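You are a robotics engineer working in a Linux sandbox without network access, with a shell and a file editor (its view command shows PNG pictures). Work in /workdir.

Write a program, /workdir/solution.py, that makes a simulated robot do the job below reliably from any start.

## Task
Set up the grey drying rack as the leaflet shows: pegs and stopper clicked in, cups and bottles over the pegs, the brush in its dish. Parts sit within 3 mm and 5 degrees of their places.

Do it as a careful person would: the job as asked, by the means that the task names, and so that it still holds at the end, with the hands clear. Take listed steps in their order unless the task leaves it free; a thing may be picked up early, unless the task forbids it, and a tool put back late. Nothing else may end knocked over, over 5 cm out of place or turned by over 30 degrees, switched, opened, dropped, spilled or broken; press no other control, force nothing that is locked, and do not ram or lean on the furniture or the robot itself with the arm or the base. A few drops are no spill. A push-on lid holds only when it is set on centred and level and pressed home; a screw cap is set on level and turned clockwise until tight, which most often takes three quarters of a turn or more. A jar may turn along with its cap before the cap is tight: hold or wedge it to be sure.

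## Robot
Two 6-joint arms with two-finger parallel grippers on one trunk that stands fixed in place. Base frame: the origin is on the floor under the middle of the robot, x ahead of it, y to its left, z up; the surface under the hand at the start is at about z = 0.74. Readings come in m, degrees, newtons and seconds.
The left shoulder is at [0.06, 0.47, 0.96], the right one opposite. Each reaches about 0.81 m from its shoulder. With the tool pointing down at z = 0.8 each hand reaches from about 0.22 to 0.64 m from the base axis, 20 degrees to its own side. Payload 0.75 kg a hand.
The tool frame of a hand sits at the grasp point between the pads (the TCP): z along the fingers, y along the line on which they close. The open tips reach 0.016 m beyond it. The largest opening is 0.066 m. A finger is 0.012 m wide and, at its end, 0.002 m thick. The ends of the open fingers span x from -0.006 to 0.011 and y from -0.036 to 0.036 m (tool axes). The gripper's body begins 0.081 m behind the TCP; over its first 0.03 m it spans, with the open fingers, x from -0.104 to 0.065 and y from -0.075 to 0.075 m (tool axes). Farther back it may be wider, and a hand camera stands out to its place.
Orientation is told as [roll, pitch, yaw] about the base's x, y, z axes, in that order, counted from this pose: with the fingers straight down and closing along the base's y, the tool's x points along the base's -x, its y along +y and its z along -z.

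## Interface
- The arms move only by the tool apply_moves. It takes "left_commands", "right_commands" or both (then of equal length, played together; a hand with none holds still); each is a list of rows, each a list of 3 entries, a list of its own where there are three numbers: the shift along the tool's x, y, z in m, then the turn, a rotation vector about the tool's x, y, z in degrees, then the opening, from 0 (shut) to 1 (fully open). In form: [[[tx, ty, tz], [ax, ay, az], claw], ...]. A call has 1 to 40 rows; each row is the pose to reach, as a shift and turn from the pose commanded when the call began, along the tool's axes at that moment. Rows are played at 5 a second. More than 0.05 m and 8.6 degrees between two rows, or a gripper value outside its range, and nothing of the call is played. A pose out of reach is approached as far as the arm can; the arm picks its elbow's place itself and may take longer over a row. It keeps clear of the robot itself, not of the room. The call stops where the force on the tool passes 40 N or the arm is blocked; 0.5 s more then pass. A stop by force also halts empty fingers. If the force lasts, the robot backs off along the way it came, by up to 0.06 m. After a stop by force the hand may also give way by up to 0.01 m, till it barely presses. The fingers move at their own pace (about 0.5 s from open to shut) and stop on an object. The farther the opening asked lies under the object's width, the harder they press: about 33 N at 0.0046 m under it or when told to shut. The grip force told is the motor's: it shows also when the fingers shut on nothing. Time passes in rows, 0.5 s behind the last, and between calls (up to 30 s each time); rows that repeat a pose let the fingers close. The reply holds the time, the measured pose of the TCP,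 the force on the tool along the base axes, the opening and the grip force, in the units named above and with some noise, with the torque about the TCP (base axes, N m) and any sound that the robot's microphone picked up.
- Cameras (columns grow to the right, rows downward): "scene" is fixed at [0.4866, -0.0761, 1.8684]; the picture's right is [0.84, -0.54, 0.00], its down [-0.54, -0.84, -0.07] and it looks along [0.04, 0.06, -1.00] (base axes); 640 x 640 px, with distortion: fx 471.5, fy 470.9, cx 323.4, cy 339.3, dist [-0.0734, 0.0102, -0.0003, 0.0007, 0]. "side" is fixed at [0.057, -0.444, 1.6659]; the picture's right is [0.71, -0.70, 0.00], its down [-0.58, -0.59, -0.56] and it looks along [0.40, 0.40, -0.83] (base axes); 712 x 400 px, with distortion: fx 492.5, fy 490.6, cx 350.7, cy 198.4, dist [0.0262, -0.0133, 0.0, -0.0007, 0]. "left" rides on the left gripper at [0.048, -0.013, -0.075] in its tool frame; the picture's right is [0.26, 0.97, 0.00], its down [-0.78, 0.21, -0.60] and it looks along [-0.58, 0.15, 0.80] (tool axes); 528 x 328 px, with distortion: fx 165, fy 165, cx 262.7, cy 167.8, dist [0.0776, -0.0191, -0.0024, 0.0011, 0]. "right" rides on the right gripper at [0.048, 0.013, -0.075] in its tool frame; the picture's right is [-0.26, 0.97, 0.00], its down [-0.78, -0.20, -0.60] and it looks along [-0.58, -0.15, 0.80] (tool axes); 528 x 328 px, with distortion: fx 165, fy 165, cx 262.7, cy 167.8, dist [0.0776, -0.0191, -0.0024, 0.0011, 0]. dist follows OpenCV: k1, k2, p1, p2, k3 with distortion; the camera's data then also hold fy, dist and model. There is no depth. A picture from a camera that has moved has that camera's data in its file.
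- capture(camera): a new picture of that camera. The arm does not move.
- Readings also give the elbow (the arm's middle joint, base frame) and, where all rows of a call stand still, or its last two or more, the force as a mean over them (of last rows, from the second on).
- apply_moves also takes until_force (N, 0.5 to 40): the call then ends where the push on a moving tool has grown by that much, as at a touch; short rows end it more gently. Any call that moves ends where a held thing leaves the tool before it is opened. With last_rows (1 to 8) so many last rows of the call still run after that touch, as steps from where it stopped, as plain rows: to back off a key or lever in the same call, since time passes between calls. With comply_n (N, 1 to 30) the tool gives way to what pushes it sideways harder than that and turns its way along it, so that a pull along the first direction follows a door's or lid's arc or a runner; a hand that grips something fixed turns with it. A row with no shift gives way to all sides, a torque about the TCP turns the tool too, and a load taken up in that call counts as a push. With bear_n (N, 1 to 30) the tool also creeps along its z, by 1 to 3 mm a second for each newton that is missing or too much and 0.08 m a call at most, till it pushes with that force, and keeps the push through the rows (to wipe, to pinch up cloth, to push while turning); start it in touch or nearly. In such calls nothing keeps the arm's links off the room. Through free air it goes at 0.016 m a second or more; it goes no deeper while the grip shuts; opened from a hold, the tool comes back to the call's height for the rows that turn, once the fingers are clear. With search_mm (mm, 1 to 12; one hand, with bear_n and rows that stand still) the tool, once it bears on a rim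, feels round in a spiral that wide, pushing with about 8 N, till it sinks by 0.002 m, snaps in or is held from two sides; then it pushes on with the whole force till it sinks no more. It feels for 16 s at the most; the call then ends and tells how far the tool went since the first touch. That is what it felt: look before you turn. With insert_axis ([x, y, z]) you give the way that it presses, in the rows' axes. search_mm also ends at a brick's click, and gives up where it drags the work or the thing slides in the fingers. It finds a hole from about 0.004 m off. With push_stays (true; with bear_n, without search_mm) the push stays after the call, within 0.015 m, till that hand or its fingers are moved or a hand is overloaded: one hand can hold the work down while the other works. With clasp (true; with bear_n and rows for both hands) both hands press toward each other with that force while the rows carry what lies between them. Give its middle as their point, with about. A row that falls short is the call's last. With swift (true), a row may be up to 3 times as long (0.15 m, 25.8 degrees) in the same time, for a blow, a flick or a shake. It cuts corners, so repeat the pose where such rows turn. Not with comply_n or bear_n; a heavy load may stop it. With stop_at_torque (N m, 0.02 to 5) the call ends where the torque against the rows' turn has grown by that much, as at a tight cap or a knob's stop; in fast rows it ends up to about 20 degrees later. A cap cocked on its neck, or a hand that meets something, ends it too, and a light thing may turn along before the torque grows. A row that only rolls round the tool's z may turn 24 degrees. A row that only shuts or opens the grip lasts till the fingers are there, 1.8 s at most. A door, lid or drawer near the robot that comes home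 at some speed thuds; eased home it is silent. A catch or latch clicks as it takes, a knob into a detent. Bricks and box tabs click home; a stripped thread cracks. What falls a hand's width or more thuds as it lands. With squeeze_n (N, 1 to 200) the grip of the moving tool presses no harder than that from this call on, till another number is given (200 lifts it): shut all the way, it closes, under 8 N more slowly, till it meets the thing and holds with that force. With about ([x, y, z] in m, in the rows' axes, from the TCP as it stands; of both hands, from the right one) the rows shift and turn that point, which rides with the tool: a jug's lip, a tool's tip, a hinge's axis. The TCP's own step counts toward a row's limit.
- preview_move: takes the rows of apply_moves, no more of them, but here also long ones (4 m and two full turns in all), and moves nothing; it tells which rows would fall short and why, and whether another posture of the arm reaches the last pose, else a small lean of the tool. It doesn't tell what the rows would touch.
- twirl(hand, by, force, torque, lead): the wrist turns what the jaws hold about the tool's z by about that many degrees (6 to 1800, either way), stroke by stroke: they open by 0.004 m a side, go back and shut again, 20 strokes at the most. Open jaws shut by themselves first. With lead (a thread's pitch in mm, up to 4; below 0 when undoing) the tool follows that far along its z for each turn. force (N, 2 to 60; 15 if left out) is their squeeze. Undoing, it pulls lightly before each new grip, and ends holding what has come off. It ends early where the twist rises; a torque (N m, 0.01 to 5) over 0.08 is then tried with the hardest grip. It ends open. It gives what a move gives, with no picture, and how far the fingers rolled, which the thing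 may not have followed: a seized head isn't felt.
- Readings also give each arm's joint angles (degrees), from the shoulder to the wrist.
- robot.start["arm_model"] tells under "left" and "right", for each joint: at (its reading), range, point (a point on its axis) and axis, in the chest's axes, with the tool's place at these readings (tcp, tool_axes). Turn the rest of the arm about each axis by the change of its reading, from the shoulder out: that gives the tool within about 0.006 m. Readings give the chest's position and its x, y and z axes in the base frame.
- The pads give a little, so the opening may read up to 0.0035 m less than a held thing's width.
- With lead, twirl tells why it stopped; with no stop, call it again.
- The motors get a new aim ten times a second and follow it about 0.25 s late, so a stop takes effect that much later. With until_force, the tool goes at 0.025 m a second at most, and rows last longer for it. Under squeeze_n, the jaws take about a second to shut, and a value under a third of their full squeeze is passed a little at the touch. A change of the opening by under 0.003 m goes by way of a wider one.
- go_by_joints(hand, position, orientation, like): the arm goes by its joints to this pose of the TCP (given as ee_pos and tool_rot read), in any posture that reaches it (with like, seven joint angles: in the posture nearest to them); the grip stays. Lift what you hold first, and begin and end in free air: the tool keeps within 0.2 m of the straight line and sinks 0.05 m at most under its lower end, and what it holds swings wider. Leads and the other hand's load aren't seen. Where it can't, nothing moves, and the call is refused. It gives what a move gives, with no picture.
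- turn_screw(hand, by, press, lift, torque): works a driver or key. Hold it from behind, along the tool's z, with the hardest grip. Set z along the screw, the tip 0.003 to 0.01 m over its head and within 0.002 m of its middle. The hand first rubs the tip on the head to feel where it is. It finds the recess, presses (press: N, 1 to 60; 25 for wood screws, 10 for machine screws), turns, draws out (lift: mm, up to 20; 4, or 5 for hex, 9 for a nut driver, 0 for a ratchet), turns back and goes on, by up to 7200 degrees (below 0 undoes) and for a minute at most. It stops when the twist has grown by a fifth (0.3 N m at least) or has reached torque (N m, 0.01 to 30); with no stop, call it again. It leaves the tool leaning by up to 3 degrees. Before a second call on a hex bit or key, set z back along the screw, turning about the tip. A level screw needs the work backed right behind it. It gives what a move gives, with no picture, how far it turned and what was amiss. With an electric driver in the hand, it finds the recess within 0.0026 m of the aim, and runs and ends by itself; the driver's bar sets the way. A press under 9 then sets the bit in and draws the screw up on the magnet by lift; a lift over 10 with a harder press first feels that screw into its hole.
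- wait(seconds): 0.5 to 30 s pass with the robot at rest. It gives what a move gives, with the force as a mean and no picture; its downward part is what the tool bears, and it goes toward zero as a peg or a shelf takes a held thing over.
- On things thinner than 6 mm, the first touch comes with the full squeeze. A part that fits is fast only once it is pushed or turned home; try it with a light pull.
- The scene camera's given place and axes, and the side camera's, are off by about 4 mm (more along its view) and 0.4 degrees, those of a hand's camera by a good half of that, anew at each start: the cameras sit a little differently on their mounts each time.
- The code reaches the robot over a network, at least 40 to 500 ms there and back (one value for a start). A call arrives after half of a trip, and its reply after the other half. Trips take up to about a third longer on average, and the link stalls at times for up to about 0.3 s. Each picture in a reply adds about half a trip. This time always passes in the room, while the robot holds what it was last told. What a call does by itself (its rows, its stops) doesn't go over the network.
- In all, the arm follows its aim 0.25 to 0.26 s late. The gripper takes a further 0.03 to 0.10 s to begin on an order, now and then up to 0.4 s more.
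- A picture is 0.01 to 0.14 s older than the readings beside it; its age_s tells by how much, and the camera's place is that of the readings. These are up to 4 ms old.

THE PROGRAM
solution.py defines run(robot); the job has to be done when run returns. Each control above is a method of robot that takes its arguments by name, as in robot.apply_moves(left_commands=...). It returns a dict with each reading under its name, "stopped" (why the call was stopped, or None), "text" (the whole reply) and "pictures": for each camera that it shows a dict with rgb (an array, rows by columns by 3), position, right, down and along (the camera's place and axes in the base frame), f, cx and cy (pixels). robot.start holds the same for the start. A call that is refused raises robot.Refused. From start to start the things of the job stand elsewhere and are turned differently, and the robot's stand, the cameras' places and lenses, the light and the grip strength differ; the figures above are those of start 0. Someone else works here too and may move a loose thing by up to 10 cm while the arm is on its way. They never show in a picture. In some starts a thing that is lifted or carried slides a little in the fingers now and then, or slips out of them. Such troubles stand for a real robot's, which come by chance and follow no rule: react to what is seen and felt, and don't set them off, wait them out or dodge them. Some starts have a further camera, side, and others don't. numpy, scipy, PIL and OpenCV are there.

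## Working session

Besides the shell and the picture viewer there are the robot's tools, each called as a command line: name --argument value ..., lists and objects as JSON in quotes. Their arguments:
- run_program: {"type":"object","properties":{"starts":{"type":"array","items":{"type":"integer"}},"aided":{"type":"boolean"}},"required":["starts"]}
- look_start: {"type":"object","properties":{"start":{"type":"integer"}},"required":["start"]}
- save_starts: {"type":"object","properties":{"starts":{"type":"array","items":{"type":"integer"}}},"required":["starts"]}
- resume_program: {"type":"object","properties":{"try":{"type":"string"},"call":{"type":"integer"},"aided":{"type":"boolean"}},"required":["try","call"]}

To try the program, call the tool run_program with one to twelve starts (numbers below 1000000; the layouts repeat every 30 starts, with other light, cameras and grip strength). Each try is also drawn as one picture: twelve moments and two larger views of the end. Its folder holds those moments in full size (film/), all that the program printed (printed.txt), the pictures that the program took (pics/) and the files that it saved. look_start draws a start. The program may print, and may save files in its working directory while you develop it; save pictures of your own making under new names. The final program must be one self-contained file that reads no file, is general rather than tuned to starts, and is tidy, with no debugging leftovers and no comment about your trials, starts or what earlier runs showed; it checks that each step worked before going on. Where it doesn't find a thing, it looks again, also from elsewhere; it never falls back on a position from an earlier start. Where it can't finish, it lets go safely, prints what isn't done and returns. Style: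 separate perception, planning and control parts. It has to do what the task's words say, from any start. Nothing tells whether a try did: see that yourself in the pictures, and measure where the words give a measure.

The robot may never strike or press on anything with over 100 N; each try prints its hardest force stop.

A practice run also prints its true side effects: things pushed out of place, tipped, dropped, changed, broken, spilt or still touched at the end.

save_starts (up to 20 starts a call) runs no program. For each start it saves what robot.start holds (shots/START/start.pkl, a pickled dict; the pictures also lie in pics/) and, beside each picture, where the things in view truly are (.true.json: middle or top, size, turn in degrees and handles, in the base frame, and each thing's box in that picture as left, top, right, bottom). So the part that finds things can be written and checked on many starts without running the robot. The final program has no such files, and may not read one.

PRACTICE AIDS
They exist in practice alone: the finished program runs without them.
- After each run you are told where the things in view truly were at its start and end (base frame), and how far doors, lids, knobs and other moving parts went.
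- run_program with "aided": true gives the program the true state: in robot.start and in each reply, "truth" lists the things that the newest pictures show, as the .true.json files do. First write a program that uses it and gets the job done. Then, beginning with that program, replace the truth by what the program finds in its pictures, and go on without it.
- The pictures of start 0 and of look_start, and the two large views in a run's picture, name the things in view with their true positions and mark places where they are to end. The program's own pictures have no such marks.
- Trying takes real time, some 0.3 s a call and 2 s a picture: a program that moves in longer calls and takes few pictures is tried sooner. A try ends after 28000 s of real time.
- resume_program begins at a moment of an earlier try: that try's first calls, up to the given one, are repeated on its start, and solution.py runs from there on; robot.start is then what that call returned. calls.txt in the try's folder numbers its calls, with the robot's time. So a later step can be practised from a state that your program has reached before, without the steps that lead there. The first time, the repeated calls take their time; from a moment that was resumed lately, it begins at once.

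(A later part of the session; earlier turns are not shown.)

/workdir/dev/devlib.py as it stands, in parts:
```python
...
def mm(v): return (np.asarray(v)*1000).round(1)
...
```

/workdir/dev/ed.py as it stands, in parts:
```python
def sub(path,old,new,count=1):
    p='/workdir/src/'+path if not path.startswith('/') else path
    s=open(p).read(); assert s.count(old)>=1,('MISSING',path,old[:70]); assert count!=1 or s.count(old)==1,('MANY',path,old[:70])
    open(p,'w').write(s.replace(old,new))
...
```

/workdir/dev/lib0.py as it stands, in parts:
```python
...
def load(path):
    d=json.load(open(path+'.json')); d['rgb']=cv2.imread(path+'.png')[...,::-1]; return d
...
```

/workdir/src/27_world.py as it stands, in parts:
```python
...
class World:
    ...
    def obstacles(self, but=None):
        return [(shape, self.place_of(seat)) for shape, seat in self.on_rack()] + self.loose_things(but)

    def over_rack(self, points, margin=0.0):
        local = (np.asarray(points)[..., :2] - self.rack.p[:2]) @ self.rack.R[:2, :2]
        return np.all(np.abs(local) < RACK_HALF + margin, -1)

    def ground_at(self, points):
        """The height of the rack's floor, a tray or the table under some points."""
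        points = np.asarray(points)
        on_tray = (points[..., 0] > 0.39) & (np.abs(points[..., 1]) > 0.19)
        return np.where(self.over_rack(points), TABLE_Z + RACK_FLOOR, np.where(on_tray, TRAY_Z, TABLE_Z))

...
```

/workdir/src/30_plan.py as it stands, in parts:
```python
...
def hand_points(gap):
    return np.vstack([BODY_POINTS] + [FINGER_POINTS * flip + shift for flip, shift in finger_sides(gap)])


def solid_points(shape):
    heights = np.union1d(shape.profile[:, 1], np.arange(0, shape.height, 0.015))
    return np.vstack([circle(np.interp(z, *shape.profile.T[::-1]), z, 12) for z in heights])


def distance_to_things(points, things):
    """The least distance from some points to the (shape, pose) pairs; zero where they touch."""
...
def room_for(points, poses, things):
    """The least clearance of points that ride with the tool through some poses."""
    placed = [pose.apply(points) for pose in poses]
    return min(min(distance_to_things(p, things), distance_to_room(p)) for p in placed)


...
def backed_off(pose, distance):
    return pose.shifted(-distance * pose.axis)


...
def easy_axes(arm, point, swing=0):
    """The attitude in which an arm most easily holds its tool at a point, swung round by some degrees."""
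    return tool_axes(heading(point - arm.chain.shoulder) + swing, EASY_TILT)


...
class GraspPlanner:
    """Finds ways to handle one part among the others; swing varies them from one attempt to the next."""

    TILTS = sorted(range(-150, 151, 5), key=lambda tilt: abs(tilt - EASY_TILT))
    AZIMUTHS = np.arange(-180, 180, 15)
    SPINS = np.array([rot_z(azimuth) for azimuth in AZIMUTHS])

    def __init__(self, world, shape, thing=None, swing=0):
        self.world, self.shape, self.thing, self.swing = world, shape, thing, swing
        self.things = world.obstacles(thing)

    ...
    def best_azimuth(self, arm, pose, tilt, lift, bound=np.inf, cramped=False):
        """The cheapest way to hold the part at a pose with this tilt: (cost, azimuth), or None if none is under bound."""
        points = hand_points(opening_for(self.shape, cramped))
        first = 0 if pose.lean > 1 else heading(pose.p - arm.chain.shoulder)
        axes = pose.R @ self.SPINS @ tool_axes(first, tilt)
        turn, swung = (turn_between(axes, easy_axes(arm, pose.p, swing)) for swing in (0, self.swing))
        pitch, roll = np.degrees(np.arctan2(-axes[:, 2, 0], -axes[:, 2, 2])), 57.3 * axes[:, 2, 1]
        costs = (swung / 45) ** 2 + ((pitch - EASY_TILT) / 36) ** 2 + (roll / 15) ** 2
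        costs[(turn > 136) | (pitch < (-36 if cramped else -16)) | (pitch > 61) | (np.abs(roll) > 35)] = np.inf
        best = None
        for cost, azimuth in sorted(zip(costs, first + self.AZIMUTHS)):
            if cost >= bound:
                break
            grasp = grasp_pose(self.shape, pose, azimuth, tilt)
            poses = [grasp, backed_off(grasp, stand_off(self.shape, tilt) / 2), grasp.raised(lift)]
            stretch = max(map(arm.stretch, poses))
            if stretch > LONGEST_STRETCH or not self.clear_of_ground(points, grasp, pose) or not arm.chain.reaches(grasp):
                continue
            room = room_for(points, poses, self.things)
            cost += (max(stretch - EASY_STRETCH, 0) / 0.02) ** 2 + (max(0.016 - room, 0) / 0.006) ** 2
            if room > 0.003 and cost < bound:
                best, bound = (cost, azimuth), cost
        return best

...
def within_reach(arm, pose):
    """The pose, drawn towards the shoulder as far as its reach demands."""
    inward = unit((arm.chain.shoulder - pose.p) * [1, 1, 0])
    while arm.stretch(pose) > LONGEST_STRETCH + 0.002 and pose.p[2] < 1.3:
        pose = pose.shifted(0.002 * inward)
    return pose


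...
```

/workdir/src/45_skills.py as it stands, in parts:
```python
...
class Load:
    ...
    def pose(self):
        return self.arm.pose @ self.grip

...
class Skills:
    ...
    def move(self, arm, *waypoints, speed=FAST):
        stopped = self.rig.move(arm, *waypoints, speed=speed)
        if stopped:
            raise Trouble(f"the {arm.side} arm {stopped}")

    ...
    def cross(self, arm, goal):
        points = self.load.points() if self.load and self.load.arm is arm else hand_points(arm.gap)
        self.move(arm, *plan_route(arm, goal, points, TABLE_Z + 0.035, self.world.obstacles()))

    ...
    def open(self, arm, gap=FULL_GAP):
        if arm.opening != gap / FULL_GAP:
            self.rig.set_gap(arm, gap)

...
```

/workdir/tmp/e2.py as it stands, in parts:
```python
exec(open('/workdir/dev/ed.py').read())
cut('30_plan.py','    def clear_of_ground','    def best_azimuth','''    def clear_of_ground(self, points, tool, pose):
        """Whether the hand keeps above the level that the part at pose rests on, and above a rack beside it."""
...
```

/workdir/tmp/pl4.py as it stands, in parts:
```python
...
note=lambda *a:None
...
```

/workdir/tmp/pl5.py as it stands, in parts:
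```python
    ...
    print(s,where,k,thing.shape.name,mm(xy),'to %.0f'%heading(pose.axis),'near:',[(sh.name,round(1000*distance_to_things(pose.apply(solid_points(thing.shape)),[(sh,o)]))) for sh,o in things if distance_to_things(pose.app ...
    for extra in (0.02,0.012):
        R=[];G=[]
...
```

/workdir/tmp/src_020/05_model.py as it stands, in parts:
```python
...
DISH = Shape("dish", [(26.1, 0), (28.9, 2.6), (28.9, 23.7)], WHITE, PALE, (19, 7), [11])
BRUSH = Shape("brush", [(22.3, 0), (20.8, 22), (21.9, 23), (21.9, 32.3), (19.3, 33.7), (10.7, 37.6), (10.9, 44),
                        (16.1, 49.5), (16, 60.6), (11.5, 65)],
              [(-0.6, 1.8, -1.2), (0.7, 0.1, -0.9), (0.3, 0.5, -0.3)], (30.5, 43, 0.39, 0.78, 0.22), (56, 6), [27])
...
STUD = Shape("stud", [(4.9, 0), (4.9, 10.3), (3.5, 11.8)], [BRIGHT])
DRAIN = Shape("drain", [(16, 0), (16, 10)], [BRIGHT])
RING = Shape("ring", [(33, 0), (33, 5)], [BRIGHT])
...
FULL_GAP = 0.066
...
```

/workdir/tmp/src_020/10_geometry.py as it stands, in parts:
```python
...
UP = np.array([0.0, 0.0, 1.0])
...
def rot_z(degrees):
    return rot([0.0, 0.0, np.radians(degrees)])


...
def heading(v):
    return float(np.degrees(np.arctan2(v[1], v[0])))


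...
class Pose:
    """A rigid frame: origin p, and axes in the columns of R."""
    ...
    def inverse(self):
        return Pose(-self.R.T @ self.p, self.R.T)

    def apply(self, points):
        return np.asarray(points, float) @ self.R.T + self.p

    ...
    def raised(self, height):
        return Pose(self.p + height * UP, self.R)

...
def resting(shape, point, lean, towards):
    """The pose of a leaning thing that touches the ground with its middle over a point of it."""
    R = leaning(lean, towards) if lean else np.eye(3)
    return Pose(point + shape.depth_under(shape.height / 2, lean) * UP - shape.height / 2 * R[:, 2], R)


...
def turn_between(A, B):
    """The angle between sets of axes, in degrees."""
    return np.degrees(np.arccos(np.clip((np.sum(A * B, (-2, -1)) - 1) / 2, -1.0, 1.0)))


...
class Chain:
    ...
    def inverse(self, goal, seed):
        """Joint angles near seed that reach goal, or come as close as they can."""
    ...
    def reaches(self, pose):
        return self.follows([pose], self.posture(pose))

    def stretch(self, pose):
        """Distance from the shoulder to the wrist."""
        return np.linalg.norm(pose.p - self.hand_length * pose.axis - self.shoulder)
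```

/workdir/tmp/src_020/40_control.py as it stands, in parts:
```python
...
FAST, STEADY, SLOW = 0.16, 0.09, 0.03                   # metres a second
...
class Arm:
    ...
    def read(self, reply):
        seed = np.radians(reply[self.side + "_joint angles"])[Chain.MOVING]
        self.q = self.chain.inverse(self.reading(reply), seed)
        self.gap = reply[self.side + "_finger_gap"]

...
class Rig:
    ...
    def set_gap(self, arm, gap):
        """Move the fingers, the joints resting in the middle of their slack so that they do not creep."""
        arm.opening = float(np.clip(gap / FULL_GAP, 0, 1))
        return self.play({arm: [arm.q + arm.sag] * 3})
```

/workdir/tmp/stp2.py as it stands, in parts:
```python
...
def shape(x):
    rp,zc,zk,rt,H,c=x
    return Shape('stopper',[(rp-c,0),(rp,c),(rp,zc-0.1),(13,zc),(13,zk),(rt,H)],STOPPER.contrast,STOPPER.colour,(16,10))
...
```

```bash
cd /workdir; sleep 60; cat tmp/a.txt; sed -i 's/for extra in (0.02,0.012)/for extra in (0.014,)/' tmp/pl5.py; timeout 300 python tmp/pl4.py 4 1 far 50; timeout 200 python tmp/pl5.py 4:far:50 4:far:85
```

```text
71 step 9 dish [ 402. -302.] lean 90 to 133 gap 1  -> ok ['orange', 'dish', 'dish'] 6s
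92 step 9 dish [ 284. -344.] lean 90 to 18 gap 1  -> ok ['brush', 'dish', 'dish'] 4s
    yellow cup [308.4  37.3 753. ] right h44 20 63 17 [ 523.3 -328.2  743.7] lean 0 cost 0.0
50 step 15 blue cup [272. -58.] lean 93 to -72 gap 6 RACK -> FAIL there is no way to move the blue cup ['yellow'] 9s
ok 0 of 1
4 far 50 blue cup [272.  -58.3 753.5] to -72 near: [('short peg', 6), ('yellow cup', 35)]
   open +14 193 [(2.4, 'right', 44, -70, -165, 23, -15), (2.1, 'right', 44, -50, -180, 43, 0)] | ground fails 4 [(0.0, 'right', 44, -40, 165, 53, 15)]
4 far 85 stopper [482.6 105.3 753.5] to -91 near: [('tall peg', 0)]
   open +14 56 [(1.3, 'left', 16, -90, -165, 0, -15), (0.6, 'left', 16, -80, -165, 10, -15)] | ground fails 46 [(0.0, 'left', 16, 150, 0, 60, 0)]
```

```bash
cd /workdir; python - <<'E'
exec(open('/workdir/dev/ed.py').read())
P='30_plan.py'
sub(P,'''            if room > 0.003 and cost < bound:''','''            if room > (0.0005 if cramped and self.swing else 0.003) and cost < bound:''')
sub(P,'''    """Finds ways to handle one part among the others; swing varies them from one attempt to the next."""
''','''    """Finds ways to handle one part among the others.

    swing varies them from one attempt to the next; with it, the fingers may also pass closer in a cramped place."""
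''')
E
cat > tmp/faults3.py <<'E'
NEAR={ 201:[('brush',1,None),('tall peg',1,90),('yellow cup',1,None)],
       202:[('brush',1,None),('tall peg',2,-90),('short peg',1,None),('blue cup',1,None)],
       203:[('dish',1,None),('tall peg',1,-80),('orange cup',1,None),('stopper',1,None)],
       204:[('brush',1,None),('short peg',2,None),('blue cup',2,'rack'),('pink bottle',1,None)],
       205:[('brush',1,None),('tall peg',2,100),('orange cup',2,'rack')]}
_COUNT={}
def fault(skills,where):
    start=int(os.getcwd().rsplit('start',1)[1].split('_')[0]); load=skills.load; rig=skills.rig; arm=load.arm; w=skills.world; shape=load.shape
    if where!='lifted' or load.pose.lean>10 or not (w.over_rack(load.plan.target.p) or shape in (DISH,BRUSH)): return
    _COUNT[shape.name]=_COUNT.get(shape.name,0)+1
    for f in NEAR.get(start,[]):
        if f[0]!=shape.name or f[1]!=_COUNT[shape.name]: continue
        rng=np.random.default_rng(start*100+len(w.fitted)); src,dst=load.pose.p,load.plan.target.p; obs=w.obstacles(); gap=min(FULL_GAP,arm.gap+0.012)
        part=load.grip.apply(solid_points(shape)); best=None; found=0
        for _ in range(1500):
            xy=src+(dst-src)*(rng.uniform(0.85,1.0) if f[2]=='rack' else rng.uniform(0,0.2))+rng.normal(0,0.02,3); xy[2]=w.ground_at(xy)
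            to=f[2]+rng.uniform(-15,15) if isinstance(f[2],int) else rng.uniform(0,360); lean=min(shape.tipping_lean+14,66)
            tool=resting(shape,xy+0.01*UP,lean,to)@Pose(R=rot_z(rng.uniform(0,360)))@load.grip.inverse()
            if arm.stretch(tool)>0.59 or turn_between(tool.R,easy_axes(arm,tool.p))>80 or tool.apply(hand_points(gap))[:,2].min()<xy[2]+0.01: continue
            if f[2]=='rack' and not w.over_rack(xy,-0.01): continue
            if room_for(hand_points(gap),[tool,tool.raised(0.03)],obs)<0.008 or room_for(part,[tool,tool.raised(0.03)],obs)<0.004 or not arm.chain.reaches(tool): continue
            lying=resting(shape,xy+0.3*shape.height*rot_z(to)[:,0],shape.lying_lean,to).apply(solid_points(shape))
            d=sum(sorted(min(distance_to_things(lying,[o]),0.05) for o in obs if o[0] not in (STUD,RING,DRAIN))[:2]) if not isinstance(f[2],int) else -xy[0]
            if best is None or d<best[0]: best=(d,tool)
            found+=1
            if found>12: break
        if not best: note('FAULT no pose',f); return
        skills.cross(arm,best[1])
        note('FAULT',f,mm(load.pose.p),'lean %.0f to %.0f'%(load.pose.lean,heading(load.pose.axis)))
        rig.set_gap(arm,gap); rig.move(arm,within_reach(arm,backed_off(arm.pose,0.04).raised(0.03+0.4*shape.height)),speed=STEADY); rig.set_gap(arm,0.0)
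        return
E
python dev/build.py dev tmp/faults3.py; timeout 300 python tmp/pl4.py 4 1 far 50,85 | grep -- '->'
```

```text
2427 lines
50 step 15 blue cup [272. -58.] lean 93 to -72 gap 6 RACK -> ok ['yellow', 'blue', 'blue'] 7s
85 step 8 stopper [483. 105.] lean 90 to -91 gap 0 RACK -> ok ['stopper', 'stopper', 'stopper'] 7s
```

run_program --starts '[5018,201,202,203,204,205]' --aided true

```text
start 5018: the program ran to its end; ended at 1049 s after 619 calls; force stops 0; side effects: none; picture: runs/022_start5018/film.png
truly, at the start (base frame, m): grey drying rack middle [0.54, 0.015, 0.753], turned -91.0 degrees; yellow espresso cup middle [0.43, -0.344, 0.772], turned -94.0 degrees; blue espresso cup middle [0.425, -0.427, 0.772], turned -94.0 degrees; orange espresso cup middle [0.435, -0.261, 0.772], turned -94.0 degrees; orange espresso cup middle [0.521, -0.267, 0.772], turned -94.0 degrees; yellow espresso cup middle [0.516, -0.349, 0.772], turned -94.0 degrees; blue espresso cup middle [0.51, -0.432, 0.772], turned -94.0 degrees; pink drinking bottle middle [0.634, -0.417, 0.814], turned -94.0 degrees; purple drinking bottle middle [0.641, -0.297, 0.814], turned -94.0 degrees; white brush dish middle [0.59, 0.257, 0.756], turned -90.0 degrees; round pot brush middle [0.585, 0.402, 0.777], turned -90.0 degrees; short white peg middle [0.435, 0.41, 0.766], turned -90.0 degrees; short white peg middle [0.435, 0.332, 0.766], turned -90.0 degrees; short white peg middle [0.435, 0.254, 0.766], turned -90.0 degrees; short white peg middle [0.507, 0.41, 0.766], turned -90.0 degrees; short white peg middle [0.507, 0.332, 0.766], turned -90.0 degrees
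truly, at the end (base frame, m): grey drying rack middle [0.391, 0.006, 0.753], turned -85.0 degrees; yellow espresso cup middle [0.378, 0.126, 0.782], turned -89.0 degrees; blue espresso cup middle [0.385, 0.044, 0.782], turned -42.0 degrees; orange espresso cup middle [0.393, -0.038, 0.782], turned -70.0 degrees; orange espresso cup middle [0.296, 0.118, 0.782], turned -79.0 degrees; yellow espresso cup middle [0.303, 0.037, 0.782], turned -73.0 degrees; blue espresso cup middle [0.31, -0.044, 0.782], turned -39.0 degrees; pink drinking bottle middle [0.463, 0.127, 0.824], turned -15.0 degrees; purple drinking bottle middle [0.47, 0.028, 0.824], turned -59.0 degrees; white brush dish middle [0.475, -0.103, 0.766], turned -154.0 degrees; round pot brush middle [0.475, -0.102, 0.791], turned -167.0 degrees; short white peg middle [0.392, -0.038, 0.776], turned -139.0 degrees; short white peg middle [0.385, 0.044, 0.776], turned -118.0 degrees; short white peg middle [0.31, -0.044, 0.777], turned -121.0 degrees; short white peg middle [0.303, 0.038, 0.777], turned -143.0 degrees; short white peg middle [0.379, 0.126, 0.776], turned -118.0 degrees
Trying again, because the right arm has stopped (stopped in row 8 (right hand): the held thing left the tool; the commanded pose is now the measured one).
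Trying again, because the right arm has stopped (stopped in row 9 (right hand): the held thing left the tool; the commanded pose is now the measured one).

start 201: the program ran to its end; ended at 1249 s after 739 calls; force stops 0; side effects: none; picture: runs/022_start201/film.png
truly, at the start (base frame, m): grey drying rack middle [0.568, 0.01, 0.753], turned -93.0 degrees; yellow espresso cup middle [0.425, -0.334, 0.772], turned -93.0 degrees; blue espresso cup middle [0.42, -0.417, 0.772], turned -93.0 degrees; orange espresso cup middle [0.43, -0.251, 0.772], turned -93.0 degrees; orange espresso cup middle [0.515, -0.256, 0.772], turned -93.0 degrees; yellow espresso cup middle [0.511, -0.339, 0.772], turned -93.0 degrees; blue espresso cup middle [0.506, -0.422, 0.772], turned -93.0 degrees; pink drinking bottle middle [0.629, -0.406, 0.814], turned -93.0 degrees; purple drinking bottle middle [0.636, -0.286, 0.814], turned -93.0 degrees; white brush dish middle [0.597, 0.255, 0.756], turned -90.0 degrees; round pot brush middle [0.591, 0.4, 0.777], turned -90.0 degrees; short white peg middle [0.441, 0.407, 0.766], turned -90.0 degrees; short white peg middle [0.441, 0.329, 0.766], turned -90.0 degrees; short white peg middle [0.442, 0.251, 0.766], turned -90.0 degrees; short white peg middle [0.513, 0.407, 0.766], turned -90.0 degrees; short white peg middle [0.513, 0.329, 0.766], turned -90.0 degrees
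truly, at the end (base frame, m): grey drying rack middle [0.39, 0.005, 0.753], turned -86.0 degrees; yellow espresso cup middle [0.303, 0.036, 0.782], turned -45.0 degrees; blue espresso cup middle [0.386, 0.043, 0.782], turned -44.0 degrees; orange espresso cup middle [0.298, 0.119, 0.782], turned 5.0 degrees; orange espresso cup middle [0.392, -0.039, 0.782], turned -66.0 degrees; yellow espresso cup middle [0.38, 0.125, 0.782], turned -17.0 degrees; blue espresso cup middle [0.309, -0.045, 0.782], turned -39.0 degrees; pink drinking bottle middle [0.464, 0.127, 0.824], turned -14.0 degrees; purple drinking bottle middle [0.47, 0.026, 0.824], turned -60.0 degrees; white brush dish middle [0.473, -0.105, 0.766], turned -154.0 degrees; round pot brush middle [0.474, -0.106, 0.791], turned -125.0 degrees; short white peg middle [0.385, 0.043, 0.776], turned -131.0 degrees; short white peg middle [0.309, -0.044, 0.777], turned -133.0 degrees; short white peg middle [0.39, -0.038, 0.777], turned -110.0 degrees; short white peg middle [0.297, 0.119, 0.776], turned -134.0 degrees; short white peg middle [0.303, 0.037, 0.776], turned -137.0 degrees
Trying again, because the brush is not in the hand.
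Trying again, because the tall peg is not in the hand.
Trying again, because the yellow cup is not in the hand.

start 202: the program ran to its end; ended at 1419 s after 751 calls; force stops 0; side effects: none; picture: runs/022_start202/film.png
truly, at the start (base frame, m): grey drying rack middle [0.557, 0.014, 0.753], turned -95.0 degrees; yellow espresso cup middle [0.431, -0.355, 0.772], turned -93.0 degrees; blue espresso cup middle [0.426, -0.438, 0.772], turned -93.0 degrees; orange espresso cup middle [0.436, -0.273, 0.772], turned -93.0 degrees; orange espresso cup middle [0.521, -0.277, 0.772], turned -93.0 degrees; yellow espresso cup middle [0.517, -0.36, 0.772], turned -93.0 degrees; blue espresso cup middle [0.512, -0.443, 0.772], turned -93.0 degrees; pink drinking bottle middle [0.635, -0.427, 0.814], turned -93.0 degrees; purple drinking bottle middle [0.642, -0.307, 0.814], turned -93.0 degrees; white brush dish middle [0.588, 0.28, 0.756], turned -91.0 degrees; round pot brush middle [0.585, 0.425, 0.777], turned -91.0 degrees; short white peg middle [0.435, 0.435, 0.766], turned -91.0 degrees; short white peg middle [0.434, 0.357, 0.766], turned -91.0 degrees; short white peg middle [0.433, 0.279, 0.766], turned -91.0 degrees; short white peg middle [0.507, 0.434, 0.766], turned -91.0 degrees; short white peg middle [0.506, 0.356, 0.766], turned -91.0 degrees
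truly, at the end (base frame, m): grey drying rack middle [0.385, 0.001, 0.753], turned -86.0 degrees; yellow espresso cup middle [0.374, 0.121, 0.782], turned -79.0 degrees; blue espresso cup middle [0.38, 0.038, 0.782], turned -156.0 degrees; orange espresso cup middle [0.385, -0.043, 0.782], turned -68.0 degrees; orange espresso cup middle [0.292, 0.116, 0.782], turned -78.0 degrees; yellow espresso cup middle [0.298, 0.033, 0.782], turned -73.0 degrees; blue espresso cup middle [0.303, -0.048, 0.782], turned -37.0 degrees; pink drinking bottle middle [0.459, 0.121, 0.824], turned -13.0 degrees; purple drinking bottle middle [0.465, 0.021, 0.824], turned -59.0 degrees; white brush dish middle [0.466, -0.109, 0.766], turned -154.0 degrees; round pot brush middle [0.466, -0.109, 0.791], turned -166.0 degrees; short white peg middle [0.38, 0.039, 0.776], turned -144.0 degrees; short white peg middle [0.304, -0.048, 0.776], turned -141.0 degrees; short white peg middle [0.385, -0.042, 0.777], turned -65.0 degrees; short white peg middle [0.293, 0.115, 0.776], turned -143.0 degrees; short white peg middle [0.375, 0.121, 0.776], turned -123.0 degrees
Trying again, because the brush is not in the hand.
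Trying again, because the short peg is not in the hand.
Trying again, because the tall peg is not in the hand.
Trying again, because the blue cup is not in the hand.

start 203: the program ran to its end; ended at 220 s after 108 calls; force stops 0; side effects: none; picture: runs/022_start203/film.png
truly, at the start (base frame, m): grey drying rack middle [0.513, 0.02, 0.753], turned -93.0 degrees; yellow espresso cup middle [0.428, -0.329, 0.772], turned -84.0 degrees; blue espresso cup middle [0.436, -0.411, 0.772], turned -84.0 degrees; orange espresso cup middle [0.419, -0.246, 0.772], turned -84.0 degrees; orange espresso cup middle [0.505, -0.238, 0.772], turned -84.0 degrees; yellow espresso cup middle [0.513, -0.32, 0.772], turned -84.0 degrees; blue espresso cup middle [0.521, -0.403, 0.772], turned -84.0 degrees; pink drinking bottle middle [0.64, -0.368, 0.814], turned -84.0 degrees; purple drinking bottle middle [0.629, -0.249, 0.814], turned -84.0 degrees; white brush dish middle [0.61, 0.307, 0.756], turned -89.0 degrees; round pot brush middle [0.603, 0.451, 0.777], turned -89.0 degrees; short white peg middle [0.453, 0.457, 0.766], turned -89.0 degrees; short white peg middle [0.454, 0.379, 0.766], turned -89.0 degrees; short white peg middle [0.455, 0.301, 0.766], turned -89.0 degrees; short white peg middle [0.525, 0.458, 0.766], turned -89.0 degrees; short white peg middle [0.526, 0.38, 0.766], turned -89.0 degrees
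truly, at the end (base frame, m): grey drying rack middle [0.43, 0.022, 0.753], turned -93.0 degrees; yellow espresso cup middle [0.428, -0.329, 0.772], turned -84.0 degrees; blue espresso cup middle [0.436, -0.411, 0.772], turned -84.0 degrees; orange espresso cup middle [0.419, -0.246, 0.772], turned -84.0 degrees; orange espresso cup middle [0.505, -0.238, 0.772], turned -84.0 degrees; yellow espresso cup middle [0.513, -0.32, 0.772], turned -84.0 degrees; blue espresso cup middle [0.521, -0.403, 0.772], turned -84.0 degrees; pink drinking bottle middle [0.64, -0.368, 0.814], turned -84.0 degrees; purple drinking bottle middle [0.629, -0.249, 0.814], turned -84.0 degrees; white brush dish middle [0.61, 0.307, 0.756], turned -89.0 degrees; round pot brush middle [0.603, 0.451, 0.777], turned -89.0 degrees; short white peg middle [0.453, 0.457, 0.766], turned -89.0 degrees; short white peg middle [0.454, 0.379, 0.766], turned -89.0 degrees; short white peg middle [0.455, 0.301, 0.766], turned -89.0 degrees; short white peg middle [0.525, 0.458, 0.766], turned -89.0 degrees; short white peg middle [0.526, 0.38, 0.766], turned -89.0 degrees
Trying again, because the left hand's camera cannot make out the rack.
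Trying again, because there is no way to move the dish.
Trying again, because there is no way to move the dish.
Trying again, because there is no way to move the dish.
Trying again, because there is no way to move the dish.
Trying again, because there is no way to move the dish.
Stopped, because there is no way to move the dish.
Not done: short peg, short peg, short peg, short peg, short peg, short peg, tall peg, tall peg, stopper, dish, yellow cup, blue cup, orange cup, orange cup, yellow cup, blue cup, brush, pink bottle, purple bottle

start 204: the program ran to its end; ended at 1869 s after 960 calls; force stops 0; side effects: none; picture: runs/022_start204/film.png
truly, at the start (base frame, m): grey drying rack middle [0.522, 0.021, 0.753], turned -92.0 degrees; yellow espresso cup middle [0.428, -0.343, 0.772], turned -95.0 degrees; blue espresso cup middle [0.42, -0.426, 0.772], turned -95.0 degrees; orange espresso cup middle [0.435, -0.26, 0.772], turned -95.0 degrees; orange espresso cup middle [0.521, -0.268, 0.772], turned -95.0 degrees; yellow espresso cup middle [0.513, -0.351, 0.772], turned -95.0 degrees; blue espresso cup middle [0.506, -0.433, 0.772], turned -95.0 degrees; pink drinking bottle middle [0.63, -0.421, 0.814], turned -95.0 degrees; purple drinking bottle middle [0.64, -0.302, 0.814], turned -95.0 degrees; white brush dish middle [0.59, 0.257, 0.756], turned -90.0 degrees; round pot brush middle [0.585, 0.402, 0.777], turned -90.0 degrees; short white peg middle [0.435, 0.41, 0.766], turned -90.0 degrees; short white peg middle [0.435, 0.332, 0.766], turned -90.0 degrees; short white peg middle [0.435, 0.254, 0.766], turned -90.0 degrees; short white peg middle [0.507, 0.41, 0.766], turned -90.0 degrees; short white peg middle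 [0.507, 0.332, 0.766], turned -90.0 degrees
truly, at the end (base frame, m): grey drying rack middle [0.386, 0.0, 0.753], turned -86.0 degrees; yellow espresso cup middle [0.377, 0.12, 0.782], turned -82.0 degrees; blue espresso cup middle [0.382, 0.037, 0.782], turned -45.0 degrees; orange espresso cup middle [0.386, -0.044, 0.782], turned -72.0 degrees; orange espresso cup middle [0.293, 0.113, 0.782], turned -65.0 degrees; yellow espresso cup middle [0.3, 0.031, 0.782], turned -76.0 degrees; blue espresso cup middle [0.305, -0.051, 0.782], turned -51.0 degrees; pink drinking bottle middle [0.461, 0.119, 0.824], turned -5.0 degrees; purple drinking bottle middle [0.467, 0.02, 0.824], turned -39.0 degrees; white brush dish middle [0.469, -0.11, 0.766], turned -154.0 degrees; round pot brush middle [0.469, -0.11, 0.791], turned 172.0 degrees; short white peg middle [0.382, 0.037, 0.776], turned -135.0 degrees; short white peg middle [0.306, -0.05, 0.776], turned -72.0 degrees; short white peg middle [0.387, -0.044, 0.776], turned -116.0 degrees; short white peg middle [0.376, 0.119, 0.776], turned -129.0 degrees; short white peg middle [0.294, 0.113, 0.777], turned -122.0 degrees
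Trying again, because the brush is not in the hand.
Trying again, because the short peg is not in the hand.
Trying again, because the blue cup is not in the hand.
Trying again, because there is no way to move the blue cup.
Trying again, because there is no way to move the blue cup.
Trying again, because there is no way to move the blue cup.
Trying again, because the pink bottle is not in the hand.

start 205: the program ran to its end; ended at 1049 s after 643 calls; force stops 0; side effects: none; picture: runs/022_start205/film.png
truly, at the start (base frame, m): grey drying rack middle [0.568, 0.017, 0.753], turned -88.0 degrees; yellow espresso cup middle [0.433, -0.315, 0.772], turned -88.0 degrees; blue espresso cup middle [0.436, -0.398, 0.772], turned -88.0 degrees; orange espresso cup middle [0.431, -0.232, 0.772], turned -88.0 degrees; orange espresso cup middle [0.517, -0.23, 0.772], turned -88.0 degrees; yellow espresso cup middle [0.519, -0.313, 0.772], turned -88.0 degrees; blue espresso cup middle [0.521, -0.396, 0.772], turned -88.0 degrees; pink drinking bottle middle [0.643, -0.369, 0.814], turned -88.0 degrees; purple drinking bottle middle [0.64, -0.249, 0.814], turned -88.0 degrees; white brush dish middle [0.59, 0.296, 0.756], turned -96.0 degrees; round pot brush middle [0.599, 0.44, 0.777], turned -96.0 degrees; short white peg middle [0.451, 0.463, 0.766], turned -96.0 degrees; short white peg middle [0.443, 0.386, 0.766], turned -96.0 degrees; short white peg middle [0.435, 0.308, 0.766], turned -96.0 degrees; short white peg middle [0.522, 0.456, 0.766], turned -96.0 degrees; short white peg middle [0.515, 0.379, 0.766], turned -96.0 degrees
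truly, at the end (base frame, m): grey drying rack middle [0.387, 0.004, 0.753], turned -85.0 degrees; yellow espresso cup middle [0.375, 0.123, 0.782], turned -79.0 degrees; blue espresso cup middle [0.382, 0.041, 0.782], turned -41.0 degrees; orange espresso cup middle [0.388, -0.04, 0.782], turned -68.0 degrees; orange espresso cup middle [0.294, 0.116, 0.782], turned -78.0 degrees; yellow espresso cup middle [0.299, 0.035, 0.782], turned -73.0 degrees; blue espresso cup middle [0.306, -0.047, 0.782], turned -38.0 degrees; pink drinking bottle middle [0.458, 0.124, 0.824], turned -27.0 degrees; purple drinking bottle middle [0.467, 0.026, 0.824], turned -59.0 degrees; white brush dish middle [0.471, -0.105, 0.766], turned -163.0 degrees; round pot brush middle [0.472, -0.105, 0.791], turned 10.0 degrees; short white peg middle [0.381, 0.042, 0.777], turned -148.0 degrees; short white peg middle [0.306, -0.046, 0.777], turned -147.0 degrees; short white peg middle [0.388, -0.04, 0.777], turned -135.0 degrees; short white peg middle [0.293, 0.117, 0.776], turned -130.0 degrees; short white peg middle [0.3, 0.035, 0.776], turned -135.0 degrees
Trying again, because the brush is not in the hand.
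Trying again, because the tall peg is not in the hand.
```

```bash
cd /workdir; ls; wc -l src/*.py; tail -n 60 runs/022_start203/log.txt
```

```text
dev
pics
runs
shots
solution.py
src
start0
tmp
    13 src/00_head.py
   107 src/05_model.py
   203 src/10_geometry.py
   299 src/20_vision.py
   100 src/22_things.py
   179 src/23_scene.py
    69 src/25_calib.py
   112 src/27_world.py
   304 src/30_plan.py
   184 src/40_control.py
   420 src/45_skills.py
   273 src/50_job.py
  2263 total
   6    8.8 fingers [-0.1  2.1  0.9] 1.0
   8   12.8 cal left [ 1.1 -0.4 -3.2] [ 0.4 -0.2 -0.2] 0.96 525
  10   16.1 cal left [ 0.2  0.1 -1.9] [ 0.4 -0.7 -0.1] 0.99 495
  12   19.8 cal left [-4.9 -1.3  2.5] [-1.4  0.3  0.4] 0.95 500
  14   23.5 cal left [-0.2  0.1  0.5] [-0.1 -0.   0.2] 0.98 547
  16   26.6 cal left [-0.6 -0.3  0.4] [-0.1  0.1  0.1] 0.94 363
  18   30.1 cal left [-0.9  0.5  0. ] [0.  0.1 0. ] 0.97 440
  20   34.0 cal left [ 0.2 -0.2  0.4] [-0.  0. -0.] 0.98 392
  22   37.9 cal left [-2.1 -1.9  0.4] [-0.1 -0.6  0.3] 0.45 213
  24   44.8 rack located [(array([512.4,  24.2, 753.5]), -3.6, 0.33), (array([430.2,  29.1, 753.5]), -3.1, 0.83)]
  24   44.8 TROUBLE the left hand's camera cannot make out the rack
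  25   44.8 rack located [(array([430.2,  29.1, 753.5]), -3.1, 0.84), (array([430.2,  29.1, 753.5]), -3.1, 0.84)]
  27   51.8 cal left [ 0.6 -0.5 -2.9] [ 0.2 -0.4 -0.3] 0.96 527
  29   55.1 cal left [ 0.5 -0.3 -2.8] [ 1.2 -1.4 -0.3] 0.98 501
  31   58.8 cal left [-5.3 -1.1  2.2] [-1.2  0.3  0.4] 0.95 495
  33   62.5 cal left [-0.4 -0.4  0.5] [-0.2 -0.   0.1] 0.95 531
  35   65.5 cal left [-0.8 -0.4  0.4] [-0.1  0.1  0.1] 0.92 356
  37   69.0 cal left [-0.2  0.9  0.4] [-0.1 -0.   0.1] 0.95 430
  39   72.8 cal left [ 0.  -0.6  0.6] [-0. -0. -0.] 0.97 393
  41   77.4 cal left [-0.5 -0.2 -0.2] [-0.1  0.1  0.1] 0.95 453
  43   85.4 rack located [(array([430.2,  29.1, 753.5]), -3.1, 0.83), (array([430.2,  29. , 753.5]), -3.1, 0.83)]
  45   88.4 fingers [2.6 0.2 1. ] 0.9534883720930233
  47   92.0 cal right [-0.3 -1.1 -1.3] [ 0.  -0.2 -0. ] 0.95 417
  49   95.2 cal right [-0.6 -0.5 -2.6] [ 0.1  0.2 -0.1] 0.95 347
  51   98.9 cal right [-0.2 -0.9 -1.2] [-0.4 -0.3  0. ] 0.96 438
  53  102.5 cal right [ 0.1  0.8 -0.3] [0.1 0.1 0. ] 0.93 432
  55  105.6 cal right [-0.1  0.6  0.6] [ 0.1 -0.1 -0. ] 0.94 377
  57  109.1 cal right [ 0.2  0.4 -0. ] [0.2 0.1 0.1] 0.88 285
  59  113.0 cal right [-1.   0.2  0.7] [-0.  0.  0.] 0.95 277
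  61  117.6 cal right [-0.6  0.2 -0.4] [ 0.   0.1 -0. ] 0.90 406
  63  125.7 rack located [(array([430.2,  29.1, 753.5]), -3.1, 0.84), (array([430.2,  29.1, 753.5]), -3.1, 0.84)]
  63  125.7 CHECKPOINT 63 ready
  64  125.7 CARRY stopper [604.8 379.6 744. ] lean 0 to -122 left 15 6 -36 [310. 290. 740.] lean 0 cost 1.1
  67  137.3 take stopper [ 1.5 -0.7 -2. ] [-0.  0. -0.] 0.93 57
  70  141.1 take stopper [ 0.4 -0.1 -0.4] [ 0. -0.  0.] 0.92 71
  71  142.7 at grasp [ 0.9  0.1 -0.1] [-0.1 -0.1 -0.1]
  72  144.1 gap 24.1 expected 26.0 [1.6 0.8 0.8] [-0.  -0.1  0.1]
  75  150.4 held [0.4 0.4 0.9] [-0.1 -0.  -0. ] 0.96 45 gap 24.5
  77  154.2 set down [ 0.4 -0.4  1.3] [ 0.1 -0.   0.5] [0.8, 0.5, 3.8]
  78  155.5 released [-0.2 -1.   1.1] [-0.   0.1  0.2]
  79  157.3 CARRY short peg [527.6 302.1 744. ] lean 0 to 71 left 15 -20 -13 [330. 480. 740.] lean 0 cost 0.1
  82  164.2 take short peg [ 1.2 -0.4 -2.6] [0. 0. 0.] 1.00 83
  86  170.2 take short peg [-0.5  0.3 -0.2] [ 0.  0. -0.] 0.95 105
  87  171.8 at grasp [0.3 0.5 0.4] [-0.1 -0.  -0.1]
  88  173.2 gap 16.0 expected 17.2 [ 1.6 -0.3  1.6] [-0.2 -0.2  0.1]
  91  179.4 held [1.4 0.1 1.4] [-0.1  0.3  0. ] 0.97 65 gap 16.0
  93  183.4 set down [-0.4  0.3  0.8] [ 0.2 -0.  -0.2] [-2.2, 0.0, -0.2]
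  94  184.8 released [-0.6 -0.2  0.8] [ 0.  0. -0.]
  95  186.8 TROUBLE there is no way to move the dish
  98  192.4 rack located [(array([430.6,  21.5, 753.5]), -3.1, 0.84), (array([430.6,  21.5, 753.5]), -3.1, 0.84)]
  99  192.4 TROUBLE there is no way to move the dish
 100  192.4 rack located [(array([430.6,  21.5, 753.5]), -3.1, 0.85), (array([430.6,  21.5, 753.5]), -3.1, 0.85)]
 101  192.4 TROUBLE there is no way to move the dish
 102  192.4 rack located [(array([430.6,  21.5, 753.5]), -3.1, 0.85), (array([430.6,  21.5, 753.5]), -3.1, 0.85)]
 103  192.4 TROUBLE there is no way to move the dish
 104  192.4 rack located [(array([430.6,  21.5, 753.5]), -3.1, 0.85), (array([430.6,  21.5, 753.5]), -3.1, 0.85)]
 105  192.4 TROUBLE there is no way to move the dish
 106  192.4 rack located [(array([430.6,  21.5, 753.5]), -3.1, 0.84), (array([430.6,  21.5, 753.5]), -3.1, 0.85)]
 107  192.4 TROUBLE there is no way to move the dish
 108  192.4 rack located [(array([430.6,  21.5, 753.5]), -3.1, 0.84), (array([430.6,  21.5, 753.5]), -3.1, 0.85)]
```

```bash
cd /workdir; cat src/50_job.py
```

```text
# ----------------------------------------------------------------------------
# The job
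# ----------------------------------------------------------------------------

WORK_PLACE = Pose([0.39, -0.005, TABLE_Z + RACK_FLOOR])
PLACING = (0.0016, 0.0018, 0.002, 0.0023)       # how far off its seat a part may be, at each further look
CHECKING = (0.0021, 0.0018, 0.002, 0.0023)
SWINGS = (0, 0, 30, -30, 55, -55)               # how far the grasps are varied at each attempt
FINGER_ROOM = 0.045


class Job:
    def __init__(self, robot):
        self.rig, self.world = Rig(robot), World()
        self.skills = Skills(self.rig, self.world)
        self.swing = 0

    def do(self):
        if RESUME: return self.go_on()  # DEV
        self.get_ready()
        checkpoint(self, "ready")  # DEV
        for shape in (DISH, BRUSH):
            self.persist(self.ferry, shape)
        self.go_on()  # DEV
    def go_on(self):  # DEV
        self.assemble()
        report(self, "assembled")  # DEV
        self.check_all()
        self.persist(self.free_hands)
        report(self, "checked")  # DEV

    # --- when things go wrong

    def persist(self, step, *arguments):
        """Do a step, clearing up and trying again a little differently if it goes wrong."""
        for attempt, self.swing in enumerate(SWINGS, 1):
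            try:
                return step(*arguments)
            except Trouble as trouble:
                note("TROUBLE", trouble)  # DEV
                if attempt == len(SWINGS):
                    raise
                print(f"Trying again, because {trouble}.")
                self.recover()

    def recover(self):
        """Free the hands, take them out of the way and find the rack and the parts again."""
        for _ in range(3):
            try:
                self.free_hands()
                self.world.survey(self.skills.locate_rack())
                return
            except Trouble as trouble:
                note("TROUBLE in recovery", trouble)  # DEV
                print(f"Clearing up again, because {trouble}.")

    def free_hands(self):
        skills, load = self.skills, self.skills.load
        if load and load.is_held():
            load.plan = GraspPlanner(self.world, load.plan.shape).putting_down(load.arm, load.plan.tilt) or load.plan
            skills.put_on_table()
        skills.load = None
        for arm in self.rig.arms:
            if arm.pose.p[2] < 0.9:
                skills.open(arm)
                self.rig.move(arm, backed_off(arm.pose, 0.04), speed=STEADY)
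            skills.park(arm)
            skills.open(arm)

    # --- getting ready

    def get_ready(self):
        rig, skills = self.rig, self.skills
        for arm in rig.arms:
            rig.go_by_joints(arm, skills.rest_pose(arm))
        self.persist(self.first_look)
        for arm in rig.arms:
            self.persist(skills.find_fingers, arm)
            self.persist(skills.calibrate, arm)
        skills.centre_on_arms()

    def first_look(self):
        view = self.skills.locate_rack()
        self.rig.gains["scene"] = grey_balance(view, self.world.rack)
        self.world.survey(self.rig.scene_view())

    # --- moving parts about

    def planner(self, thing):
        return GraspPlanner(self.world, thing.shape, thing, self.swing)

    def choose(self, things, targets, lift, arms):
        """Of some upright things the one easiest to bring to one of some targets: (thing, plan or None)."""
        chosen, best = things[0], None
        for thing in things:
            plan = self.planner(thing).transfer(arms, thing.pose, targets, lift)
            if plan and (not best or plan.cost < best.cost):
                chosen, best = thing, plan
            if best and best.cost < 2:
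                break
        if best: note("PLAN", chosen.shape.name, mm(chosen.pose.p), best.arm.side, best.tilt, round(best.take_azimuth), round(best.put_azimuth), "cost %.1f" % best.cost)  # DEV
        return chosen, best

    def pick(self, things, targets, lift, arms):
        """Grip the one of some things that is easiest to bring to a target, first righting or shifting it if need be."""
        for _ in range(6):
            thing, plan = self.choose(self.upright(things), targets, lift, arms)
            if not plan:
                thing = self.relay(thing, targets, lift, arms)
            elif self.skills.take(thing, plan):
                return plan
            things = [thing]
        raise Trouble(f"the {things[0].shape.name} cannot be picked up")

    def upright(self, things):
        """Some things as they are, or only the first if that has had to be stood up."""
        for _ in range(8):
            if not things[0].fallen:
                return things
            things = [self.right(things[0])]
        raise Trouble(f"the {things[0].shape.name} cannot be stood up")

    def right(self, thing):
        """Stand a fallen part up or, where that takes two grips, lay it ready; it is handed back."""
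        arms, planner = self.rig.arms, self.planner(thing)
        self.skills.examine(thing, planner.looks(arms, thing.pose))
        if not thing.fallen:
            return thing
        return self.carry(thing, planner.rescue(arms, thing.pose))

    def relay(self, thing, targets, lift, arms):
        """Bring a part to a spot from which it can be taken to one of the targets; it is handed back."""
        planner = self.planner(thing)
        spots = [spot for spot in planner.any_spots() if planner.transfer(arms, spot, targets, lift)]
        return self.carry(thing, planner.transfer(self.rig.arms, thing.pose, spots, cramped=True))

    def carry(self, thing, plan):
        """Move a part by a plan or, if there is none, make room round it; it is handed back."""
        if not plan:
            self.make_room(thing)
            return thing
        note("CARRY", thing.shape.name, mm(thing.pose.p), "lean %.0f to %.0f" % (thing.pose.lean, heading(thing.pose.axis)), plan.arm.side, plan.tilt, round(plan.take_azimuth), round(plan.put_azimuth), mm(plan.target.p), "lean %.0f cost %.1f" % (plan.target.lean, plan.cost))  # DEV
        return self.skills.put_on_table() if self.skills.take(thing, plan) else thing

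    def make_room(self, thing):
        """Take away the nearest part that can be moved from beside one that the fingers cannot get at."""
        world, points = self.world, thing.pose.apply(solid_points(thing.shape))
        for shape, seat in world.standing():
            if distance_to_things(points, [(shape, world.place_of(seat))]) < FINGER_ROOM:
                world.unfit(shape, seat)
        gaps = {other: distance_to_things(points, [(other.shape, other.pose)]) for other in world.loose if other is not thing}
        for other in sorted(gaps, key=gaps.get):
            plan = gaps[other] < FINGER_ROOM and self.planner(other).clearing(self.rig.arms, other.pose, thing.middle)
            if plan:
                self.carry(other, plan)
                return
        raise Trouble(f"there is no way to move the {thing.shape.name}")

    def set_aside(self, thing, spots, arm):
        self.pick([thing], self.planner(thing).free_spots(spots), 0.03, [arm])
        self.skills.put_on_table()

    def ferry(self, shape):
        """Pass a part across the table to the right arm, which alone can reach its place on the rack."""
        rig = self.rig
        for _ in range(4):
            thing = self.skills.look_for(shape)[0]
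            if thing.pose.p[1] < -0.2:
                return
            if thing.pose.p[1] > 0.1:
                self.set_aside(thing, MIDDLE_SPOTS, rig.left)
            else:
                self.set_aside(thing, SIDE_SPOTS * [1, -1], rig.right)
        raise Trouble(f"the {shape.name} cannot be brought across")

    def fetch_rack(self):
        """Draw the rack to where both arms reach all of it, first taking things out of its way."""
        world, rig = self.world, self.rig
        world.survey(rig.scene_view())
        for thing in list(world.loose):
            if in_way_of_rack(thing.shape, thing.pose, world.rack, WORK_PLACE):
                arm = rig.left if thing.shape in CLICK else rig.right
                self.set_aside(thing, SIDE_SPOTS * [1, arm.sign], arm)
        self.skills.draw_rack(WORK_PLACE)
        if np.linalg.norm(world.rack.p - WORK_PLACE.p) > 0.025:
            raise Trouble("the rack has not come along")

    # --- fitting the parts

    def assemble(self):
        for _ in range(2 * len(LEAFLET)):
            if not self.world.steps_left():
                return
            checkpoint(self, "step %d" % len(self.world.fitted))  # DEV
            self.persist(self.fit_part, *self.world.steps_left()[0])
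        raise Trouble("parts keep having to come off again")

    def fit_part(self, shape, seat):
        world, skills = self.world, self.skills
        if np.linalg.norm(world.rack.p - WORK_PLACE.p) > 0.025 and all(part in CLICK for part, _ in world.fitted):
            self.fetch_rack()
        place = world.place_of(seat)
        for thing in world.loose:
            if thing.shape is shape and shape not in CLICK and np.linalg.norm((thing.pose.p - place.p)[:2]) < 0.006:
                if thing.pose.lean < 20:
                    return self.set_right(thing, seat, None, CHECKING)
        things = self.upright(skills.look_for(shape))
        if np.any(world.steps_left()[0][1].p != seat.p):
            return      # earlier parts have had to make room, and go back first
        plan = self.pick(things, [place], WAY_IN[shape][0] + HOVER, self.rig.arms)
        skills.lift_clear()
        skills.bring_over(seat)
        if shape in CLICK:
            self.click_in(shape, seat, plan)
        else:
            self.set_right(skills.set_down(skills.aim_at(seat, 0.002)), seat, plan, PLACING)

    def click_in(self, shape, seat, plan):
        world, skills = self.world, self.skills
        self.rig.clicked = False
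        for reach in (0.0, 0.0, -0.0025, 0.0025):
            thing = skills.start_in(seat, rot_z(plan.put_azimuth) @ [reach, 0, 0])
            if thing:
                break
        else:
            raise Trouble(f"the {shape.name} does not go on")
        offset = np.zeros(3)
        for _ in range(4):
            height = skills.press_home(shape, world.place_of(seat), plan, offset)
            if self.rig.clicked:
                return world.fit(thing, seat)
            seen = skills.inspect(thing, plan)
            if abs(height) < 0.001 and seen.lean < 1 and np.linalg.norm(seen.p - seat.p) < 0.001:
                return world.fit(thing, seat)
            offset = -0.003 * unit(world.rack.R @ seen.axis * [1, 1, 0]) * (seen.lean > 1)
        raise Trouble(f"the {shape.name} does not click in")

    def set_right(self, thing, seat, plan, tolerances):
        """Check a part that stands at its seat, and shift it until it sits right."""
        world, skills, shape = self.world, self.skills, thing.shape
        if not plan or plan.tilt > 30 or shape.height > 0.1:
            plan = self.planner(thing).transfer(self.rig.arms, Pose(thing.pose.p), [world.place_of(seat)], 0.005)
        if not plan:
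            raise Trouble(f"there is no way to reach the {shape.name}")
        for look, tolerance in enumerate(tolerances, 1):
            seen = skills.inspect(thing, plan)
            miss = seen.p - seat.p
            note("RESULT", shape.name, mm(miss), "lean %.1f" % seen.lean)  # DEV
            if np.hypot(*miss[:2]) < tolerance and miss[2] < 0.002 and seen.lean < 3:
                return world.fit(thing, Pose([*seen.p[:2], seat.p[2]]))
            shifting = Transfer(plan.arm, shape, plan.tilt, plan.put_azimuth - thing.pose.yaw, plan.put_azimuth, plan.target)
            if look < len(tolerances) and skills.take(thing, shifting):
                skills.move(plan.arm, plan.arm.pose.raised(0.005), speed=SLOW)
                thing = skills.set_down(skills.aim_at(seat, 0.0015))
        raise Trouble(f"the {shape.name} does not sit right")

    def check_all(self):
        """Look once more at each part that only stands on the rack, in case a later one has shifted it."""
        for shape, seat in self.world.standing():
            self.world.unfit(shape, seat)
            self.assemble()


def run(robot):
    robot = spy(robot)  # DEV
    job = Job(robot)
    job = resumed(job)  # DEV
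    try:
        job.do()
    except Trouble as trouble:
        job.recover()
        print(f"Stopped, because {trouble}.")
        print("Not done:", ", ".join(shape.name for shape, _ in job.world.steps_left()) or "taking the hands away")
```

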